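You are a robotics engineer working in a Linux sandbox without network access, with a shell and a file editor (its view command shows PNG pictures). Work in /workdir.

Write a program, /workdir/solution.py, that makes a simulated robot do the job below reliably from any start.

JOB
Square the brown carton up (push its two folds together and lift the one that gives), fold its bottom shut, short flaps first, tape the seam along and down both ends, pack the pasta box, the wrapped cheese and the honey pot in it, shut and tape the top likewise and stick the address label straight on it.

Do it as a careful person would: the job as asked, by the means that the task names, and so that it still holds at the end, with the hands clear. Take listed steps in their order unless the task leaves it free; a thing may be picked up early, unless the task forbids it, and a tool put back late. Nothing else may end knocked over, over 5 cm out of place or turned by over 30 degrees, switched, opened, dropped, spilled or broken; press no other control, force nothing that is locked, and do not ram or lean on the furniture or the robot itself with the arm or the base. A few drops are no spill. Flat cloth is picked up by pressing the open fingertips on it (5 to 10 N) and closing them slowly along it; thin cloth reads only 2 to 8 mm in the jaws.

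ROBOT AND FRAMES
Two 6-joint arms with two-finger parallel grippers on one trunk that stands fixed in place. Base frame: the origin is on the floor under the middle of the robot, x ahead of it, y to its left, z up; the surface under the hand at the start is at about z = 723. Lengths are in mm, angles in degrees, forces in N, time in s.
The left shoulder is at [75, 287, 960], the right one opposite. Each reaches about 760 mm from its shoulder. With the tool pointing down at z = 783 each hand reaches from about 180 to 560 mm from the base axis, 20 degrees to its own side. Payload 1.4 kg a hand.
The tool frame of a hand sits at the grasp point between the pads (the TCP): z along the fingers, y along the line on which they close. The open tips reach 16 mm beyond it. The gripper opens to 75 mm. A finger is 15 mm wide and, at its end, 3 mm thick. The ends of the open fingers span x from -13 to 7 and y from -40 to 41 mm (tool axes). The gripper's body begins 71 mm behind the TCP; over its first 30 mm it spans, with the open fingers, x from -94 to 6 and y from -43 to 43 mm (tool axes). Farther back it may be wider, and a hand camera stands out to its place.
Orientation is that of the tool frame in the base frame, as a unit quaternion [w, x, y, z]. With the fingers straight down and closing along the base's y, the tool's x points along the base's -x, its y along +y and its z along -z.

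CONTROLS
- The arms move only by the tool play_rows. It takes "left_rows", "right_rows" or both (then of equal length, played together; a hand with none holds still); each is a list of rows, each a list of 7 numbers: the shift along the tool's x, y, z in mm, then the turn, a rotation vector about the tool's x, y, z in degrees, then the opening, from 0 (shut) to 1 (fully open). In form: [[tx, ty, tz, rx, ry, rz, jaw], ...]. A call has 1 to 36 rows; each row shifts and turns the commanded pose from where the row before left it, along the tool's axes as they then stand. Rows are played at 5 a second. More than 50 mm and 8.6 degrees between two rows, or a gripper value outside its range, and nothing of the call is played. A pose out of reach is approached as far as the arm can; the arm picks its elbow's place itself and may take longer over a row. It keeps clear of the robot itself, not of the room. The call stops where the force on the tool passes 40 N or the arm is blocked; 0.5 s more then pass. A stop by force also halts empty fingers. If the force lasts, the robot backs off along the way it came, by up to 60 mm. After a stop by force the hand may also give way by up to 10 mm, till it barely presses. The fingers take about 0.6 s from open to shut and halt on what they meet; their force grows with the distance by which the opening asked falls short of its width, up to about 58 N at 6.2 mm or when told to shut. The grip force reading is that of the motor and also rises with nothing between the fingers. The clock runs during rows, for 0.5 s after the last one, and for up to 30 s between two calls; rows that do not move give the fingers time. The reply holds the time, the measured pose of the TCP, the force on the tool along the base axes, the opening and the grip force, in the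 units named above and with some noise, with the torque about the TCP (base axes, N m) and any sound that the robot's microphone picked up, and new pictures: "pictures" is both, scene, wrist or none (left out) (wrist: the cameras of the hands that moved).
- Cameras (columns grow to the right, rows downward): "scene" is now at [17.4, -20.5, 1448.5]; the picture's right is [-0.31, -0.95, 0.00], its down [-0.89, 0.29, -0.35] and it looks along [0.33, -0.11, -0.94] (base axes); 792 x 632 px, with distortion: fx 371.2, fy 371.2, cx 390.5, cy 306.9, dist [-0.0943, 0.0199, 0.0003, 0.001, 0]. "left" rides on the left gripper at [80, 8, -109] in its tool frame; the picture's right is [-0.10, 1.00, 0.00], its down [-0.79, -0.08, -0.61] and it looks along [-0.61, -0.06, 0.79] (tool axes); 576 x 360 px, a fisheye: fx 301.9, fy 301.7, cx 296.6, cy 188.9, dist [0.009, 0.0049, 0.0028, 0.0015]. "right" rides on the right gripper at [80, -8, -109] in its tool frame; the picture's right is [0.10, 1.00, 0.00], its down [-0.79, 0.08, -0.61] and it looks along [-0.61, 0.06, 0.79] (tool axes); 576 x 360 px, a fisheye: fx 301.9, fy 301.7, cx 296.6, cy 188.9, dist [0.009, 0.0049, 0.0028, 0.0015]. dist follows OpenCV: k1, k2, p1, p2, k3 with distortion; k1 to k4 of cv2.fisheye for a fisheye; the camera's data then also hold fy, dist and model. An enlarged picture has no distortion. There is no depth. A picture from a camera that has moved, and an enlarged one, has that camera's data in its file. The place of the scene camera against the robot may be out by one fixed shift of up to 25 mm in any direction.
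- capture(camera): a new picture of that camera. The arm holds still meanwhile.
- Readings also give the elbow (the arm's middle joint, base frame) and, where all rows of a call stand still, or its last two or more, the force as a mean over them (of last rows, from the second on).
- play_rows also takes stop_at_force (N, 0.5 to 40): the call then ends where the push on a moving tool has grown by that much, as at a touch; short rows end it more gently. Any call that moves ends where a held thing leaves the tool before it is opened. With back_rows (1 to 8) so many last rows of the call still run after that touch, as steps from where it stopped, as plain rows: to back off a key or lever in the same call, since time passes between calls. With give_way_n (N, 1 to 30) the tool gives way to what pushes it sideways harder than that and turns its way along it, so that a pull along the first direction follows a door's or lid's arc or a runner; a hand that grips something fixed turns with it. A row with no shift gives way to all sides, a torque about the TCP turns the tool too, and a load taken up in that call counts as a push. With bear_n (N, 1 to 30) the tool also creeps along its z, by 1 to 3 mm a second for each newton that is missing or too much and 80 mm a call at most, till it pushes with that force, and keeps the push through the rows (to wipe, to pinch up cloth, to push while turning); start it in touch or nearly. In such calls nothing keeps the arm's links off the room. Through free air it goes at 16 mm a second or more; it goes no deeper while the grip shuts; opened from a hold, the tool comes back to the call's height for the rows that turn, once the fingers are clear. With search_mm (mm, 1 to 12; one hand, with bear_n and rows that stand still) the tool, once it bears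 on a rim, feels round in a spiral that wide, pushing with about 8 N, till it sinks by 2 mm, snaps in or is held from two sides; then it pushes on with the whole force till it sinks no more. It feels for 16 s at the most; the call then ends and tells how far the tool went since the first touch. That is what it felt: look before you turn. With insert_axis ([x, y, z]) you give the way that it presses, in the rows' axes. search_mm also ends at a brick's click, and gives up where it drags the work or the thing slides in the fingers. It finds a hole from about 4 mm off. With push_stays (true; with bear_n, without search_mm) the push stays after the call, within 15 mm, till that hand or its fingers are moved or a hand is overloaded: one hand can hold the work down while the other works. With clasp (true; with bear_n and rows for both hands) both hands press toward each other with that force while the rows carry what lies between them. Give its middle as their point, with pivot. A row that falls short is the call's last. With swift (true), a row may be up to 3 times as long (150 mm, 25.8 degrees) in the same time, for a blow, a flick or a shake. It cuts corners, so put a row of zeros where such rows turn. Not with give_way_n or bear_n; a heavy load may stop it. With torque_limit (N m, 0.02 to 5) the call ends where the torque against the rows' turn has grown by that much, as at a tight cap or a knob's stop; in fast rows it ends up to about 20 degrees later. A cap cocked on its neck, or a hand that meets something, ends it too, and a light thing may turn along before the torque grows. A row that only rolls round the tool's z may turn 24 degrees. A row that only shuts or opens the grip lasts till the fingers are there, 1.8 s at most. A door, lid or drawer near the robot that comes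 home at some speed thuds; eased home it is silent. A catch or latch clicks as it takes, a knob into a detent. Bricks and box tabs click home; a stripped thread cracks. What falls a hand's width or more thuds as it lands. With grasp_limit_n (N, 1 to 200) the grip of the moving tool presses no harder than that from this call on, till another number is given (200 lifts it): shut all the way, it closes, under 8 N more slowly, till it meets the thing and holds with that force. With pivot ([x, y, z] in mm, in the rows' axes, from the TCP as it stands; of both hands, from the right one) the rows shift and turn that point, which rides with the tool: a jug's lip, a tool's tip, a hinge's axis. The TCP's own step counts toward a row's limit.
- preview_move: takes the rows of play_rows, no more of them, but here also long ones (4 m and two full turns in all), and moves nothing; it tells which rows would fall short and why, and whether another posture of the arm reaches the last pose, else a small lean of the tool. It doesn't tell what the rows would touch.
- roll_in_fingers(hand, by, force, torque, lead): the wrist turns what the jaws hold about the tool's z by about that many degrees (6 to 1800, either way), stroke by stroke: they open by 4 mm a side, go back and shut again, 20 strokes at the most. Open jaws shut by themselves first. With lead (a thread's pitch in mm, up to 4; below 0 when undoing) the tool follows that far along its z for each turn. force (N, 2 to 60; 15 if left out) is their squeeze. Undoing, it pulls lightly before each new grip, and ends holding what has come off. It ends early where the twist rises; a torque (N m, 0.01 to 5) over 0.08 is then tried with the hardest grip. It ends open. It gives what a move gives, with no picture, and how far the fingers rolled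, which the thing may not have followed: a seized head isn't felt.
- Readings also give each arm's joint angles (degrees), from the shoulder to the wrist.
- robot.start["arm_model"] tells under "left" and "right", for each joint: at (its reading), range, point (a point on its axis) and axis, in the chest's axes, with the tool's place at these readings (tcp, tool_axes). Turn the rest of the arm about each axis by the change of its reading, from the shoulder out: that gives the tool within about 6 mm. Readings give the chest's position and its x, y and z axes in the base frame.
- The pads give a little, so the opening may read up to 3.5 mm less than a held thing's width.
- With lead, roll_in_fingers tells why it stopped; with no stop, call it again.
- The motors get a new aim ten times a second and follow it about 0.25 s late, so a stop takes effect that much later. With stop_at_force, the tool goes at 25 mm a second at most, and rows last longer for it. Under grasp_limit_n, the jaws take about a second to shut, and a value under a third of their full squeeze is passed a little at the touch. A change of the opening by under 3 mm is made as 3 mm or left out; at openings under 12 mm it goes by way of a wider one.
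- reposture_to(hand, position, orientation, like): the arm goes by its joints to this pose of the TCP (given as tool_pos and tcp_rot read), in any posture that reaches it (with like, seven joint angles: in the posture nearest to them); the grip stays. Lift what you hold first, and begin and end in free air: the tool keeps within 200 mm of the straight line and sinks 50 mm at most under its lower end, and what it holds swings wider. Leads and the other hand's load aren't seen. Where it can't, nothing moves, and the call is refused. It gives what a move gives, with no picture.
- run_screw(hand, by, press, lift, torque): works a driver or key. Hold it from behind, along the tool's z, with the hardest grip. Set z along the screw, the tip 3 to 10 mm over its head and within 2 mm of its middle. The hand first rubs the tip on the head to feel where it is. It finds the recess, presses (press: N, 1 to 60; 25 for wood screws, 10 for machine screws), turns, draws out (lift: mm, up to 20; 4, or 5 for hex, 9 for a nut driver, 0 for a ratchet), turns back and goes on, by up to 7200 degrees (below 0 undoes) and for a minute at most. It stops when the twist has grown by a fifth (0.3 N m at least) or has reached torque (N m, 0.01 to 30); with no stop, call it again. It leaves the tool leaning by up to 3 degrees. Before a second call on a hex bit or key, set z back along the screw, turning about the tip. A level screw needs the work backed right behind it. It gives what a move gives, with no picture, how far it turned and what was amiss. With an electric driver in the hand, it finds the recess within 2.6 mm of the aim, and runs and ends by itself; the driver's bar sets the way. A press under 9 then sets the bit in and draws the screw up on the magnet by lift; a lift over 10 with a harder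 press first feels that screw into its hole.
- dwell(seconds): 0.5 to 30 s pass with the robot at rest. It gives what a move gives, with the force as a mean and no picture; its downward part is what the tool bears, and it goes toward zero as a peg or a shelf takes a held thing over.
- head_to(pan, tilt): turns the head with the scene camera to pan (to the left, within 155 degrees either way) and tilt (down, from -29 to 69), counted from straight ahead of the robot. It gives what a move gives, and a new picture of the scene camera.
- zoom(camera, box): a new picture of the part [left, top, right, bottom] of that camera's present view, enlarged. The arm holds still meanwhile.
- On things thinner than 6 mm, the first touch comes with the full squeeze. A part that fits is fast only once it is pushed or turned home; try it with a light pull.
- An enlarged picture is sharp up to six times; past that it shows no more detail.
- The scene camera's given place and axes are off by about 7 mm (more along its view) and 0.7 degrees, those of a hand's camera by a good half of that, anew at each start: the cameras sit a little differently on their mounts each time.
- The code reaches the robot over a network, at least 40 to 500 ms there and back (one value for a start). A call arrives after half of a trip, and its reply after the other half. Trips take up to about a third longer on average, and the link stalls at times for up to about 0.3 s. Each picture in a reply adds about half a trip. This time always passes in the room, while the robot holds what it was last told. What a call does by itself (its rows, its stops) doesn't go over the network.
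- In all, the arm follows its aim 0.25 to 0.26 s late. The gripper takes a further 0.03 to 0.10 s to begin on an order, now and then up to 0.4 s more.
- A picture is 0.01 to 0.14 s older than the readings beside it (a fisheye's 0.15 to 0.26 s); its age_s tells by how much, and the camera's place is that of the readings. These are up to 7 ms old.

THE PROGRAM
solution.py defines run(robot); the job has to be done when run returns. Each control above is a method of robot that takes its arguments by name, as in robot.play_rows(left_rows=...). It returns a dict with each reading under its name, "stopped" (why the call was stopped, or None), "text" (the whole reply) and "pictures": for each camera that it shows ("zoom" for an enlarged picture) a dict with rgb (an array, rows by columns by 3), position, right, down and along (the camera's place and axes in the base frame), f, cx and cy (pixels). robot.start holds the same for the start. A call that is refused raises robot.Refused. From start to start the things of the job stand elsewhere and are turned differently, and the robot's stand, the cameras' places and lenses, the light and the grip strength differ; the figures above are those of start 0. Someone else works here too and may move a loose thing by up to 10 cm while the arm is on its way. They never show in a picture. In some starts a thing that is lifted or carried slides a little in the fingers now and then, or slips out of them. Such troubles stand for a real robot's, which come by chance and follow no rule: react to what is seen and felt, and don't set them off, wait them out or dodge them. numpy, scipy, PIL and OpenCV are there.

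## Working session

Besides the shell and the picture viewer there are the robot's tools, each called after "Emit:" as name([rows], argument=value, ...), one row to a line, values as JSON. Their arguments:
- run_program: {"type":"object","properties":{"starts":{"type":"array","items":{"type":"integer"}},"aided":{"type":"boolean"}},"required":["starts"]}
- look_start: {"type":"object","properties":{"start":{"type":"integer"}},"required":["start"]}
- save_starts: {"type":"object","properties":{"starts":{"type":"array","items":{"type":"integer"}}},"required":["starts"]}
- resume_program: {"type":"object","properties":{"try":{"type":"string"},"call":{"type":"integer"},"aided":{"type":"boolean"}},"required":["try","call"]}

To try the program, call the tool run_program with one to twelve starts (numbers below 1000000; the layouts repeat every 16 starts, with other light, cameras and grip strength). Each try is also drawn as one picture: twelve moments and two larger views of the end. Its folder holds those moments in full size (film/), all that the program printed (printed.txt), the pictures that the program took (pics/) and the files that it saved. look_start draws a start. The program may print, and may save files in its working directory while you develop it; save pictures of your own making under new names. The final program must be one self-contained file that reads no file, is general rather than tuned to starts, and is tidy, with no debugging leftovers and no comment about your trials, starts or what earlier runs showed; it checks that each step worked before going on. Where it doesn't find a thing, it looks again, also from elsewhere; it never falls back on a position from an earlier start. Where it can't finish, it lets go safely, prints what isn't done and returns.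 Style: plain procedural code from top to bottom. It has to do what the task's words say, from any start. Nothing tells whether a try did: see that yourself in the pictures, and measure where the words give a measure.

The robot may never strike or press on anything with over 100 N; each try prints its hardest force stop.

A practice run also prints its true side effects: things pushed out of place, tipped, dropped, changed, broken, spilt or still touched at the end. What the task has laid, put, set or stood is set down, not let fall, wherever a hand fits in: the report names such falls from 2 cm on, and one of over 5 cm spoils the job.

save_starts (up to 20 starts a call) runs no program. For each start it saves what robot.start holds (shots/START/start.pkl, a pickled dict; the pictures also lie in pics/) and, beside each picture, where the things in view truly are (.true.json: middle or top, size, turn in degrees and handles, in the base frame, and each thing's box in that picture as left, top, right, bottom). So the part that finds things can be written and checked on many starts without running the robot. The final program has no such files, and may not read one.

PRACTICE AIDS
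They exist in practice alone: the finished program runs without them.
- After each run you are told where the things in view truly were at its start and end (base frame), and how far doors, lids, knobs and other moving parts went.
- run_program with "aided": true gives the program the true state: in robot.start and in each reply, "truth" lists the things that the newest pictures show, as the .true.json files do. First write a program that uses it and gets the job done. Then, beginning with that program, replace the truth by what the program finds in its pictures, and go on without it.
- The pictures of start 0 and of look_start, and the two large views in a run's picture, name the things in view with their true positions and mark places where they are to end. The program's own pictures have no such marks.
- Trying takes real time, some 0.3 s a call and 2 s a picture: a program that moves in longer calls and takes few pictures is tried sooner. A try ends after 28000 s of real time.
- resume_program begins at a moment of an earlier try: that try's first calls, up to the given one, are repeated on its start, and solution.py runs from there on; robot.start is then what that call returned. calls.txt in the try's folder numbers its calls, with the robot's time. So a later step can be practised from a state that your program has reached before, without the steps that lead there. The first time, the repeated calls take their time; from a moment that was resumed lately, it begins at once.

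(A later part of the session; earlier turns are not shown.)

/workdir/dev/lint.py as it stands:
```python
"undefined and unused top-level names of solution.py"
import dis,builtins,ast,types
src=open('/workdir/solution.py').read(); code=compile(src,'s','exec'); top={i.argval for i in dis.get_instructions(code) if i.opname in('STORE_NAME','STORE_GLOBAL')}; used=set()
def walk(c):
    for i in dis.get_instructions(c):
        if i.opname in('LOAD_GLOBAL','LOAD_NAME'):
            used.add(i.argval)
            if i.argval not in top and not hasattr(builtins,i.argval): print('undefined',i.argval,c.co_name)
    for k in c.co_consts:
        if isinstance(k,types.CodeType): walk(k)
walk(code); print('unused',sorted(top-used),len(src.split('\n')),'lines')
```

```bash
cd /workdir && awk '/MARK fold_bottom/{on=1} /MARK turn_over/{on=0} on' runs/122_start32/log.txt | sed 's/ wall.*//' | cut -c1-170 | head -120; cat runs/122_start32/printed.txt | grep -i trouble
```

```text
MARK fold_bottom 176 t 438 03:53
  saw tape gu 1 [ 267. -438.] 0 err [ 2. -1.] 0 0.84 0.72 118
  saw tape gu 0 [ 267. -440.] 1 err [ 2. -3.] 1 0.74 0.75 72
     shift [-0.2 -1.7  0. ]
  inhand 3.5 0.10 21.8 ('true', ([ 41.3,   1.1, -20.4]), ([-86.3,  17.5,  34.8]))
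  inhand 4.0 0.09 21.8 ('true', ([ 43.1,   0.4, -20.2]), ([-86.6,  16. ,  35. ]))
  carton #191 [404. -32. 855.] yaw 8 sh -1 [92. 98. 54. 51.] 0.80 0.80 c1.00 | [402. -33. 854.] yaw 7
  hold #195 [-5.  5. -9.] [-1. -1. 22.] 43.9 | [402. -30. 854.] yaw 7
  track 0.65 88 [0.3 0.9 0. ] -0.5 | [404. -31. 855.] 7 [402. -30. 854.] yaw 7
  inhand 11.0 0.12 21.8 ('true', ([ 38.1,  -0.7, -16.8]), ([-87.7,  15.4,  34.3]))
 
 
 
 
 
  inhand 6.5 0.10 21.8 ('true', ([ 37.4,  -1.6, -18.6]), ([-86.4,  17.1,  36. ]))
 
 
 
 
 
  edge #234 14 read [103.   5.  12.] true [103. -10.  10.] rip 4 0 | [402. -31. 854.] yaw 7 91 B 101 100 91 91 T -0 1 2 1
  roll #237 78 18 read [85.  2.  8.] true [ 86. -12.  11.] rip 6 0 | [402. -30. 854.] yaw 7 91 B 101 100 91 91 T -0 1 2 1
  roll #239 55 18 read [65.  1.  8.] true [ 67. -12.  10.] rip 6 0 | [402. -30. 854.] yaw 7 91 B 102 100 91 91 T -0 1 2 1
  roll #243 30 18 read [39.  1.  8.] true [ 40. -13.  10.] rip 6 0 | [402. -30. 854.] yaw 7 91 B 102 100 91 91 T -0 1 2 1
  roll #247 0 18 read [124.  -2.   9.] true [  4. -13.  10.] rip 6 0 | [521. -18. 855.] yaw 9 91 B 102 100 91 91 T -0 1 1 0
  pushed [11. -2.  9.] [-11.   7.   1.]
  track 0.61 156 [-6.4 -1.8  0. ] 1.9 | [519. -18. 855.] 9 [518. -17. 854.] yaw 9
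  TEXT 251 heard: snap
  roll #252 -25 44.0 read [-26.   0.   6.] true [-24. -14.  10.] rip 6 1 | [517. -17. 854.] yaw 9 91 B 102 100 91 91 T -0 1 2 0
  roll #254 -60 52.0 read [-60.   0.   5.] true [-57. -14.  10.] rip 6 1 | [517. -17. 854.] yaw 9 91 B 102 100 91 91 T -0 1 2 0
  roll #256 -74 55 read [-76.  -1.   4.] true [-74. -15.   9.] rip 6 1 | [517. -17. 854.] yaw 9 91 B 102 100 91 91 T -0 1 2 0
  roll #258 -88 55 read [-89.  -0.   4.] true [-86. -14.  10.] rip 6 1 | [517. -17. 854.] yaw 9 91 B 102 100 91 91 T -0 1 2 0
  hold top (10, 15, -45) [-7.  0. -5.] [-4.  2. 19.]
  inhand 5.8 0.09 21.8 ('true', ([ 41.9,   2.1, -20.7]), ([-86.5,  17.5,  35.3]))
  track 0.45 126 [ 0.3 -3.   0. ] -0.2 | [519. -21. 855.] 9 [518. -22. 854.] yaw 9
  roll #269 -94 55 read [-91.  -6.   3.] true [-90.  -3.   9.] rip 7 1 | [518. -22. 854.] yaw 9 91 B 102 108 91 91 T -0 1 -2 4
  roll #271 -100 55 read [-99.   1.   4.] true [-97.   3.  10.] rip 7 1 | [518. -22. 854.] yaw 9 91 B 102 108 91 91 T -0 1 -2 4
  roll #273 -106 55 read [-106.    0.    4.] true [-104.    3.   10.] rip 8 1 | [518. -22. 854.] yaw 9 91 B 102 108 91 91 T -0 1 -2 4
  corner #275 -113 read [-115.    2.    6.] true [-113.    4.    9.] rip 8 1 | [518. -22. 854.] yaw 9 91 B 102 108 91 91 T -0 1 -2 4
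  corner #277 -118 read [-120.    4.    6.] true [-118.    5.    9.] rip 8 1 | [518. -22. 854.] yaw 9 91 B 102 108 91 91 T -0 1 -2 4
  corner #279 -123 read [-135.    5.   -3.] true [-138.    6.   -6.] rip 8 1 | [518. -22. 854.] yaw 9 91 B 102 108 91 91 T -0 1 -2 4
  corner #281 -128 read [-146.    0.  -15.] true [-146.    2.  -14.] rip 8 1 | [518. -22. 854.] yaw 9 91 B 102 108 91 91 T -0 1 -2 4
 
 
 
 
  cut #292 44 read [-120.    3.  -41.] true [-138.    8.  -55.] rip 10 1 | [518. -22. 854.] yaw 9 91 B 102 108 91 91 T -0 1 -2 4
  TEXT 293 heard: snap
  cut #294 38 read [-121.    9.  -42.] true [-138.    8.  -53.] rip 10 2 | [518. -22. 854.] yaw 9 91 B 102 108 91 91 T -0 1 -2 3
  down [-1. -1. -0.] [ 2. -1. -1.]
  carton #308 [519. -18. 855.] yaw 9 sh -0 [92. 92. 90. 90.] 0.56 0.56 c1.00 | [518. -16. 854.] yaw 9
  tape 69 65 -1 -1 -1 -1 -1 -1 -2 -1 70 69 21 18 22 23 24 22 19 -1 -1 -1 -1 -1
  saw tape gu 1 [ 270. -439.] 0 err [ 2. -2.] -0 0.83 0.71 118
  saw tape gu 0 [ 269. -441.] 0 err [ 1. -4.] 0 0.73 0.75 72
     shift [-0.3 -2.1  0. ]
  inhand 1.5 0.07 21.8 ('true', ([ 40.9,   0.2, -20.3]), ([-86.4,  18. ,  34.4]))
  inhand 4.0 0.10 21.8 ('true', ([ 42.2,  -0.2, -20.2]), ([-86.4,  17. ,  34.8]))
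  carton #324 [519. -17. 855.] yaw 9 sh -0 [92. 92. 88. 86.] 0.66 0.66 c1.00 | [518. -16. 854.] yaw 9
  hold #328 [ -8.   3. -13.] [-4.  2. 25.] 45.6 | [517. -16. 854.] yaw 9
  track 0.61 92 [ 1.3 -1.6  0. ] -1.4 | [520. -19. 855.] 8 [517. -16. 854.] yaw 9
  inhand 6.5 0.17 21.8 ('true', ([ 38.1,  -1.6, -19.8]), ([-84.8,  15.9,  41. ]))
 
 
 
 
 
  edge #349 14 read [109.   2.  13.] true [110.  -4.   9.] rip 13 2 | [518. -18. 854.] yaw 9 91 B 102 108 91 91 T -0 1 1 1
  roll #352 78 26 read [95. -8.  2.] true [ 98. -11.   9.] rip 14 2 | [518. -18. 854.] yaw 9 91 B 102 108 91 91 T -0 1 1 1
  roll #354 55 22 read [77. -0.  9.] true [79. -6.  9.] rip 15 2 | [518. -18. 854.] yaw 9 91 B 102 108 91 91 T -0 1 1 1
  roll #358 30 18 read [57.  2.  8.] true [56. -3.  8.] rip 17 2 | [521. -16. 855.] yaw 9 91 B 102 108 91 91 T -0 1 2 1
  roll #362 0 18 read [17.  2.  8.] true [19. -2.  9.] rip 18 2 | [521. -17. 855.] yaw 9 91 B 102 108 91 91 T -0 1 1 1
  pushed [11. -0.  4.] [ 0. -9. -2.]
  track 0.61 156 [-6.5  0.5  0. ] 1.6 | [519. -18. 855.] 9 [518. -17. 854.] yaw 9
  roll #367 -25 44.0 read [-19.   1.   5.] true [-15.  -1.  10.] rip 19 2 | [518. -17. 854.] yaw 9 91 B 102 106 91 91 T -0 1 1 1
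  roll #369 -60 52.0 read [-55.  -1.   5.] true [-52.  -2.   9.] rip 20 2 | [518. -17. 854.] yaw 9 91 B 102 106 91 91 T -0 1 1 1
  roll #371 -74 55 read [-69.  -0.   4.] true [-65.  -3.   9.] rip 21 2 | [518. -17. 854.] yaw 9 91 B 102 106 91 91 T -0 1 1 1
  roll #373 -88 55 read [-82.  -1.   4.] true [-79.  -3.   9.] rip 21 2 | [518. -17. 854.] yaw 9 91 B 102 106 91 91 T -0 1 1 1
  roll #375 -102 55 read [-97.  -1.   4.] true [-94.  -3.   9.] rip 22 2 | [518. -17. 854.] yaw 9 91 B 102 106 91 91 T -0 1 1 1
  hold top (10, 15, -45) [-4. -2. -5.] [-5.  2. 20.]
  inhand 6.3 0.25 21.8 ('true', ([ 39.6,   1.2, -22.9]), ([-84.2,  18.6,  41.1]))
  track 0.59 115 [ 0. -2.  0.] -0.2 | [519. -20. 855.] 9 [518. -20. 854.] yaw 9
  roll #383 -108 55 read [-102.   -3.    4.] true [-100.   -1.    9.] rip 22 2 | [518. -20. 854.] yaw 9 91 B 102 106 91 91 T -0 1 -1 3
  roll #385 -114 55 read [-109.   -0.    4.] true [-107.   -1.    9.] rip 23 2 | [518. -20. 854.] yaw 9 91 B 102 106 91 91 T -0 1 -1 3
  corner #387 -121 read [-115.    1.    6.] true [-113.    2.    9.] rip 23 2 | [518. -20. 854.] yaw 9 91 B 102 106 91 91 T -0 1 -1 3
  corner #389 -126 read [-122.    3.    6.] true [-120.    4.    8.] rip 23 2 | [518. -20. 854.] yaw 9 91 B 102 106 91 91 T -0 1 -1 3
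  corner #391 -131 read [-141.   -1.  -11.] true [-140.   -1.  -11.] rip 23 2 | [518. -21. 854.] yaw 9 91 B 102 106 91 91 T -0 1 -1 3
 
 
 
 
  cut #402 44 read [-116.    5.  -41.] true [-136.   13.  -53.] rip 26 2 | [518. -22. 854.] yaw 9 91 B 102 107 91 91 T -0 1 -2 4
  TEXT 403 heard: snap
  cut #404 38 read [-113.    7.  -38.] true [-139.   13.  -49.] rip 26 3 | [522. -21. 855.] yaw 9 91 B 102 107 91 91 T -0 1 -2 4
  down [12. -2.  1.] [-1.  0.  5.]
  carton #421 [519. -18. 855.] yaw 9 sh -0 [92. 92. 90. 90.] 0.72 0.72 c1.00 | [518. -17. 854.] yaw 9
  tape 69 66 68 72 72 72 72 73 72 72 70 69 20 19 23 23 24 23 22 -2 -1 -1 -0 -0
MARK tape_bottom 423 t 828 04:05
  still 0.74 166 [0.1 0.  0. ]
  fork #430 [ 3. -7.  9.] [-2.  6.  4.] | [522. -18. 855.] yaw 9
  air #432 [ 9. -7.  5.] [6. 5. 0.] | [408. -18. 900.] yaw 9
  down #434 [ 8. -5.  6.] [ 3. 10.  5.] | [509. -16. 848.] yaw -45
  carton #439 [506. -13. 849.] yaw -0 sh -0 [92. 92. 90. 90.] 0.86 0.86 c1.00 | [508. -14. 847.] yaw -90
  tumble ('left', (30.0), 60, 15) 9
  still 0.85 122 [ 0.  -0.1  0.1]
  pinch #446 3.1 [-0.  1.  2.] | [524. -15. 852.] yaw 3
  carried #450 3.1 [1. 0. 0.] | [412. -24. 790.] yaw 12
  carton #455 [405. -26. 776.] yaw 12 sh 1 [-0. -2.  0. -1.] 0.83 0.83 c1.00 | [402. -25. 776.] yaw 12
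```

```bash
cd /workdir && cat src/j_tape.py
```

```text
# ---------------------------------------------------------------- taping

GUN_BALLS = np.array([(x, 0, 29, 19) for x in (-48, -16, 16, 48)] + [(80, -5, 29, 25), (200, -18, 29, 32), (226, -26, 29, 28)]
                     + [(*ROLL + 30 * vec(cos(a), sin(a), 0), 31) for a in range(0, 360, 60)], float)
NEAR_END, WALL_REACH, PLATE_SLANT = -(LENGTH + BOARD) / 2, (LENGTH + BOARD) / 2 + ROLLER_RADIUS, 8
HUB = np.array([(ROLL[0], y, 57) for y in (4, 8, 12, 16)])


def hold_gun(place, axes):
    """Notes the pose that the tape gun has in the right hand."""
    ARM["right"]["load"] = {"name": "tape gun", "weight": 4.5, "middle": place + axes @ vec(95, 12, 29),
                            "balls": carried(GUN_BALLS, place, axes), "pose": (place, axes)}


def hub_tilt(least, most):
    """The gun's tilt about the line of the jaws, from where the hand's camera sees the roll's hub between the fingers.

    The hub is a band that is redder than the roll on either side of it, and lighter than the roll's flank.
    """
    picture, (place, axes), (origin, own) = hand_picture("right"), pose_of("right"), WORLD["grasp"]["pose"]
    tilts = np.arange(least - 5, most + 7.5, 0.25)
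    points = np.array([place + (origin + HUB @ own.T) @ (axes @ turn(Y * tilt)).T for tilt in tilts])
    red, light = (np.convolve(mean_seen(pixel_values(picture, (picture["light"] @ colour)[None], 0, points), 0), np.hanning(13) / 6, "same")
                  for colour in (vec(1, -2, 1), np.ones(3) / 3))
    band = (red - np.maximum(np.roll(red, 13), np.roll(red, -13)) + 0.3 * np.minimum(light - np.roll(light, -22), 0.6))[20:-30]
    #D save('inhand', picture, points[20 + band.argmax()]); print('  inhand', tilts[20 + band.argmax()] + 0.01, '%.2f' % band.max(), read_gap('right'), true_grasp())
    return tilts[20 + band.argmax()] if band.max() > 0.1 else None


def check_gun():
    """Allows for how the gun has slid in the fingers: it turns nose down at first, and then sinks toward their tips.

    Once the handle has partly left the pads, the jaws close a little more.
    """
    if read_gap("right") < 12:
        raise Slip("the tape gun has slipped out of the fingers")
    grasp = WORLD["grasp"]
    narrower = read_gap("right") < grasp["gap"] - 0.25
    tilt = hub_tilt(grasp["tilt"] - 4, grasp["tilt"] + (36 if narrower else 12))
    slide = 0 if tilt is None else tilt - grasp["tilt"]
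    origin, own = (turn(Y * min(slide, 10)) @ part for part in grasp["pose"])
    hold_gun(origin - own[:, 2] * 89 * sin(max(slide - 10, 0)), own)
    if slide > 10 or narrower and (tilt is None or abs(slide) > 3):
        raise Trouble("the tape gun has slid too far in the fingers")


def handle_way(gun):
    """The grasp at the front of the handle; close to the robot the hand stands more upright."""
    return choose([way(gun["place"] + gun["axes"] @ vec(along, 0, 26), pointing("right", pitch, yaw=gun["yaw"]), 55, TCP)
                   for along, pitch in ((40, 30), (42, 26), (44, 22), (45, 18))], lambda grasp: ease("right", [grasp]), 0.5)[0]


def take_gun():
    for _ in range(4):
        gun = find_thing("tape gun")
        travel("right", shifted(handle_way(gun), 65 * Z), rest=1.2)
        gun = confirmed("right", "tape gun")
        if not gun:
            continue
        grasp = handle_way(gun)
        move({"right": [shifted(grasp, 40 * Z), grasp]}, mm=12, rest=0.6)
        settle("right", within=1.5)
        move({"right": [aim("right", jaw=0)]}, grasp_limit_n=200, rest=0.8)
        if abs(read_gap("right") - 22) < 5:
            place, axes = pose_of("right")
            hold_gun(axes.T @ (gun["place"] - place), axes.T @ gun["axes"])
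            found = WORLD["things"].pop("tape gun")
            if norm(found["place"] - WORLD["homes"].setdefault("tape gun", found)["place"]) > 28 and "tape gun" not in WORLD["fallen"]:
                WORLD["homes"]["tape gun"] = found
            WORLD["grasp"] = {"pose": ARM["right"]["load"]["pose"], "gap": read_gap("right")}
            WORLD["grasp"]["tilt"] = hub_tilt(-2, 7) or 2
            move({"right": [aim("right", 10 * Z), above(aim("right"), 130)]}, mm=10, rest=1.2)
            return check_gun()
        move({"right": [aim("right", jaw=60)]}, rest=0.6)
        move({"right": [aim("right", 90 * Z)]})
    raise Trouble("the tape gun is not caught")


def on_top(carton, along, aside=0, up=0):
    return carton["middle"] + carton["axes"] @ vec(along, aside, HEIGHT / 2 + BOARD / 2 + up)


def roller_way(carton, along, up, lean, ahead=0, down=0):
    """The gun with its roller in the plane of the seam, leaning from upright, and pressing ahead and down."""
    seam, across, _ = carton["axes"].T
    gun = np.column_stack([seam * sin(lean) - Z * cos(lean), seam * cos(lean) + Z * sin(lean), -across])
    origin, own = ARM["right"]["load"]["pose"]
    return way(on_top(carton, along, WORLD["steer"], up), gun @ own.T, 0, origin + own @ ROLLER, seam * ahead - Z * down)


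def least_lean(carton, along, up, ahead=0, down=0):
    """How nearly upright the arm can hold the gun there."""
    return choose(range(18, 49, 2), lambda lean: ease("right", [roller_way(carton, along, up, lean, ahead, down)]), 1)[0]


def roller_at(carton):
    """Where the roller is: along the seam, beside it and above the top."""
    return (where("right", aim("right")["at"]) - on_top(carton, 0)) @ carton["axes"]


def roll_to(carton, along, lean, **others):
    """Rolls the gun along the top, and steers against what it has strayed from the seam."""
    move({"right": [roller_way(carton, along, ROLLER_RADIUS, lean, 0, 8)], **others}, mm=5, deg=3)
    WORLD["steer"] = np.clip(WORLD["steer"] - 0.6 * roller_at(carton)[1], -20, 20)
    #D roller('roll', along, lean)


def heard(sound):
    return sum(sound in one for one in LINK["heard"])


def hold_flaps(carton):
    """Presses both long flaps down with the open left fingers, near the carton's near end."""
    def ways(along, pitch):
        return [way(on_top(carton, along, 0, up), pointing("left", pitch, roll, 0, yaw_of(carton)), jaw, vec(7, 0, 16), -newtons * Z)
                for up, roll, jaw, newtons in ((75, 16, JAW_SPAN, 0), (22, 3, JAW_SPAN, 6), (6, 0, 44, 8), (0, 0, 44, 18))]

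    path = ways(*choose([(along, pitch) for along in (-95, -80, -65) for pitch in (30, 22, 38)], lambda c: ease("left", ways(*c)), 4)[0])
    travel("left", path[0])
    settle("left", within=2)
    move({"left": path[1:]}, mm=7, rest=0.4)
    #D tell('hold', off('left'), force('left'), read_gap('left'))


def start_tape(carton):
    """Presses the tape's end low on the far wall, with the gun as upright as the arm reaches, and rolls up to the edge."""
    def upright(out, up, newtons=0):
        return roller_way(carton, WALL_REACH + out, up, least_lean(carton, WALL_REACH + out, up, -newtons), -newtons)

    WORLD["steer"], hold = 0, aim("left")
    travel("right", roller_way(carton, 70, 75, 40), rest=0)
    move({"right": [upright(14, 30)]}, mm=14, deg=4, rest=0.6)
    for newtons, WORLD["steer"] in ((11, 0), (14, 0), (13, 8), (13, -8)):
        check_gun()
        before = heard("rip")
        deepest = min(42, ROLLER_RADIUS / np.tan(np.radians(least_lean(carton, WALL_REACH, -30, -newtons) - PLATE_SLANT)))
        move({"right": [upright(14, 0), upright(12, -deepest)]}, mm=8, deg=3, rest=0.6)
        settle("right", within=2)
        braced = {**hold, "push": hold["push"] + 0.7 * newtons * carton["axes"][:, 0]}
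        for up, part in zip(np.linspace(-deepest, -4, 5), (1, 1, 1, 0.85, 0.7)):
            move({"left": [braced], "right": [upright(0, up, part * newtons)]}, mm=4, deg=3, rest=0.2)
            #D roller('wall', newtons, up, least_lean(carton, WALL_REACH, up, -newtons))
            if roller_at(carton)[2] > -8:
                break
        if heard("rip") > before:
            return
        move({"left": [hold] * 2, "right": [upright(10, -4), upright(14, 30)]}, mm=6)
    raise Trouble("the tape does not take on the carton's end")


def climb_edge(carton):
    """Rolls up over the far edge, and bears down only when the roller is over it."""
    lean, hold = least_lean(carton, WALL_REACH, 12), aim("left")
    for up in (14, 20, 26, 32):
        move({"right": [roller_way(carton, WALL_REACH - 4, up - 4, lean, -5), roller_way(carton, 108, up, lean)]}, mm=4, deg=3, rest=0.4)
        #D roller('edge', up)
        if roller_at(carton)[0] < 118:
            return move({"left": [{**hold, "push": hold["push"] * Z}], "right": [roller_way(carton, 100, ROLLER_RADIUS, lean, 0, 8)]}, mm=4)
    raise Trouble("the roller does not get over the carton's edge")


def push_under_roller(carton):
    """The left fingertips push the carton ahead under the roller, to where the gun can get down its near end."""
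    seam, across, _ = carton["axes"].T
    depth = min(75, on_top(carton, 0)[2] - MAT_Z - 55)
    start = way(on_top(carton, -LENGTH / 2 - BOARD / 2, 0, -depth), pointing("left", 30, 0, -90, yaw_of(carton)), 0)
    travel("left", shifted(start, -16 * seam))
    roll_to(carton, 30, least_lean(carton, 30, ROLLER_RADIUS, 0, 8))
    settle("left", within=2)
    move({"left": [start, shifted(start, push=5 * seam)]}, mm=6)
    ahead = choose([moved(carton, carton["middle"] + seam * (x - carton["middle"][0]) / seam[0], np.eye(3)) for x in (515, 525)],
                   lambda there: ease("right", [roller_way(there, -WALL_REACH, -56, 57, 12)]), 0)[0]
    roll_to(ahead, 0, least_lean(ahead, 0, ROLLER_RADIUS, 0, 8), left=[aim("left", ahead["middle"] - carton["middle"], push=8 * seam + Z)])
    WORLD["carton"] = moved(carton, ahead["middle"] + seam * (seam @ lag("left")), np.eye(3))
    #D print('  pushed', off('left'), force('left'))
    move({"left": [aim("left", -20 * seam, push=0 * Z), aim("left", 60 * Z + 130 * across - 40 * seam, push=0 * Z)]}, mm=15)
    park("left")
    return track_carton(WORLD["carton"])


def hold_top(carton):
    """Holds the carton down with the left fingers, behind the roller and in line with its push."""
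    def pressing(along, pitch, spin):
        return way(on_top(carton, along, 6), pointing("left", pitch, 35, spin, yaw_of(carton)), 0, TIP, -12 * Z)

    room = room_for("left", 0)
    choice = choose([(along, pitch, spin) for along in (10, 25, 40) for pitch in (25, 15, 35) for spin in (-45, -70)],
                    lambda c: room(joints_at("left", shifted(pressing(*c), 35 * Z))), 25)[0]
    hold = pressing(*choice)
    travel("left", shifted(hold, 40 * Z, push=0 * Z))
    settle("left", within=2)
    move({"left": [shifted(hold, 3 * Z, push=0 * Z), hold]}, mm=6)
    #D print('  hold top', choice, off('left'), force('left'))


def roll_on(carton, along, goal, step):
    """Rolls on, step by step, till the roller has truly come to the goal; gives where it was sent for that."""
    while roller_at(carton)[0] > goal and along > goal - 30:
        along -= step
        roll_to(carton, along, 55)
    return along


def end_tape(carton, along):
    """Rolls off the near edge and down the wall, and tilts the gun till it cuts."""
    for along in np.arange(roll_on(carton, along, -105, 6) - 7, -165, -5):
        move({"right": [roller_way(carton, along, ROLLER_RADIUS, 55, 0, 4)]}, mm=3, rest=0.2)
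        #D roller('corner', along)
        if roller_at(carton)[2] < -6:
            break
    move({"right": [roller_way(carton, -WALL_REACH - 4, -18, 57)]}, mm=4)
    cuts, hold = heard("snap"), aim("left")
    braced = {**hold, "push": hold["push"] - 9 * carton["axes"][:, 0]}
    for up in (-20, -32, -44, -56):
        move({"left": [braced], "right": [roller_way(carton, -WALL_REACH, up, 57, 12)]}, mm=4, rest=0.2)
        #D roller('wall', up)
    for lean in (44, 38, 32, 26):
        move({"right": [roller_way(carton, -WALL_REACH, -58, lean, 10)]}, mm=4, deg=2, rest=0.4)
        #D roller('cut', lean)
        if heard("snap") > cuts:
            break
    move({"left": [hold] * 2, "right": [roller_way(carton, -WALL_REACH - 16, up, 42) for up in (-50, 0)]}, mm=10, deg=4)
    move({"right": [roller_way(carton, -WALL_REACH - 10, 45, 40)]}, mm=15)
    move({"left": [aim("left", 45 * Z, push=0 * Z)]}, mm=12)


def finish_strip(carton, start):
    """Rolls on from a place on the seam to low on the near end."""
    for along in np.arange(-60, start - 10, 35)[::-1]:
        roll_to(carton, along, np.interp(along, (-60, -25), (52, 44)))
    along, WORLD["laid"] = roll_on(carton, -60, -85, 14), -70
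    hold_top(carton)
    check_gun()
    end_tape(track_carton(carton), along)
    WORLD["laid"] = -LENGTH / 2


def lay_strip():
    """Lays one strip from low on the far end over the seam to low on the near end."""
    WORLD["laid"] = np.inf
    hold_flaps(look_at_carton(flaps=(2, 2, 8, 8)))
    carton = track_carton({**WORLD["carton"], "upper": SHUT})
    start_tape(carton)
    climb_edge(carton)
    for along in (78, 55):
        roll_to(carton, along, least_lean(carton, along, ROLLER_RADIUS, 0, 8))
    WORLD["laid"] = 45
    move({"left": [aim("left", 16 * Z, push=0 * Z), aim("left", 22 * Z - 45 * carton["axes"][:, 0], push=0 * Z)]}, mm=12)
    finish_strip(push_under_roller(carton), 0)


def patch_strip(start):
    """Lays a second strip from a place on the seam on."""
    carton, WORLD["steer"] = look_at_carton(flaps=0), 0
    too_near = carton["middle"][0] < 490
    start = max(start, 70) if too_near else start
    travel("right", roller_way(carton, start, 60, 46))
    check_gun()
    move({"right": [roller_way(carton, start, ROLLER_RADIUS + 10, 46)]}, mm=10, rest=0.4)
    settle("right", within=2)
    move({"right": [roller_way(carton, start, ROLLER_RADIUS, 46, 0, 13)]}, mm=4, rest=0.6)
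    if too_near:
        roll_to(carton, 45, 36)
        carton, start = push_under_roller(carton), 0
    finish_strip(carton, start)


def first_bare_spot(carton):
    """How far along the seam the tape is first missing, on the top or down the near end; nothing if it is whole.

    The tape is redder than the card or, where it mirrors the mat, lighter.
    """
    picture = scene_picture(on_top(carton, 0, 0, -20), 190)

    def contrast(along, up):
        rows = [[np.array([on_top(carton, along, s * aside, up) for aside in row]) for row in ((7, 12, 17), (35, 45, 55))] for s in (-1, 1)]
        return max(min(colour_contrast(picture, vec(*colour), *row) for row in rows) for colour in ((1, 0, -1), (1, 0, 0)))

    spots = [(along, 0) for along in range(110, -111, -10)] + [(NEAR_END, -depth) for depth in range(10, 36, 5)]
    #D save('tape', picture); print('  tape', *['%.0f' % (100 * contrast(*spot)) for spot in spots[:23:2] + [(-124, -depth) for depth in range(10, 100, 8)]])
    return next((along for along, up in spots if contrast(along, up) < 0.04), None)


def tape_seam():
    """Tapes the folded flaps down, and mends the strip till it is whole."""
    mended = None
    for _ in range(4):
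        bare = first_bare_spot(WORLD["carton"]) if is_shut(WORLD["carton"]) else LENGTH
        if bare == mended == NEAR_END:
            return print("The tape was laid down the near end twice, but cannot be seen there.")
        if bare is None and "tape gun" not in WORLD["fallen"]:
            return
        take_gun()
        if bare is not None and bare > 70:
            lay_strip()
        elif bare is not None:
            patch_strip(max(bare + 40, -40))
        park("left")
        put_back("right")
        look_at_top()
        mended = bare
    raise Trouble("the tape has not taken all along")
```

```bash
cd /workdir && python3 dev/mk.py final && python3 dev/lint.py | tail -5; diff solution.py solution_118.py; awk 'length>140' solution.py | wc -l; cp solution.py solution_123.py; rm -rf src_123; cp -r src src_123
```

```text
unused ['__doc__', 'run'] 2612 lines
2152,2155c2152,2153
< ROLLS = 0, 8, -8, 16, -16, 24, -24
< # For each of the goods: its hand, its size, its weight, how hard and how far below its top it is gripped, the hand's pitches
< # and rolls for that, its place in the carton (along and across), and the roll that keeps the hand off the wall there.
< # The soft cheese bears only a light grip, and that holds only with the pads flat on it.
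---
> # For each of the goods: its hand, its size, its weight, how hard and how far below its top it is gripped,
> # the hand's pitches, its place in the carton (along and across), and the roll that keeps the hand off the wall there.
2157c2155
<                        "pitches": (12, 18, 6, 0), "rolls": ROLLS, "slot": (24, -34), "roll": 12},
---
>                        "pitches": (12, 18, 6, 0), "slot": (24, -34), "roll": 12},
2159c2157
<                             "pitches": (10, 5, 0, -5, -10, -15), "rolls": (0,), "slot": (-2, 20), "roll": 0},
---
>                             "pitches": (10, 5, 0, -5), "slot": (-2, 20), "roll": 0},
2161c2159
<                        "pitches": (46, 40), "rolls": ROLLS, "slot": (92, 22), "roll": 0}}
---
>                        "pitches": (46, 40), "slot": (86, 22), "roll": 0}}
2199c2197,2198
<     return choose([(yaw, pitch, roll) for roll in GOODS[name]["rolls"] for pitch in GOODS[name]["pitches"] for yaw in yaws], worth, 5)
---
>     rolls = (0, 8, -8, 16, -16, 24, -24)
>     return choose([(yaw, pitch, roll) for roll in rolls for pitch in GOODS[name]["pitches"] for yaw in yaws], worth, 5)
2311,2314c2310
<     """The hand with one of the goods over its place on the carton's floor.
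< 
<     The thing may tilt a little for the hand's sake. If the wrist still leans ahead, the place moves back from the far flap.
<     """
---
>     """The hand with one of the goods over its place on the carton's floor. The thing may tilt a little for the hand's sake."""
2317,2318c2313
<     lean = goods["pitches"][0] - np.degrees(np.arcsin(own[2, 0]))
<     pitch, aloft = np.clip(lean, -8, 8), np.interp(up, (70, 185), (0, 14))
---
>     pitch, aloft = np.clip(goods["pitches"][0] - np.degrees(np.arcsin(own[2, 0])), -8, 8), np.interp(up, (70, 185), (0, 14))
2320c2315
<     place = vec(*goods["slot"], FLOOR) + vec(1.1 * (pitch - lean) - back, 0, up + np.abs(tilt[2, :2]) @ goods["size"][:2] / 2)
---
>     place = vec(*goods["slot"], FLOOR) + vec(-back, 0, up + np.abs(tilt[2, :2]) @ goods["size"][:2] / 2)
0
```

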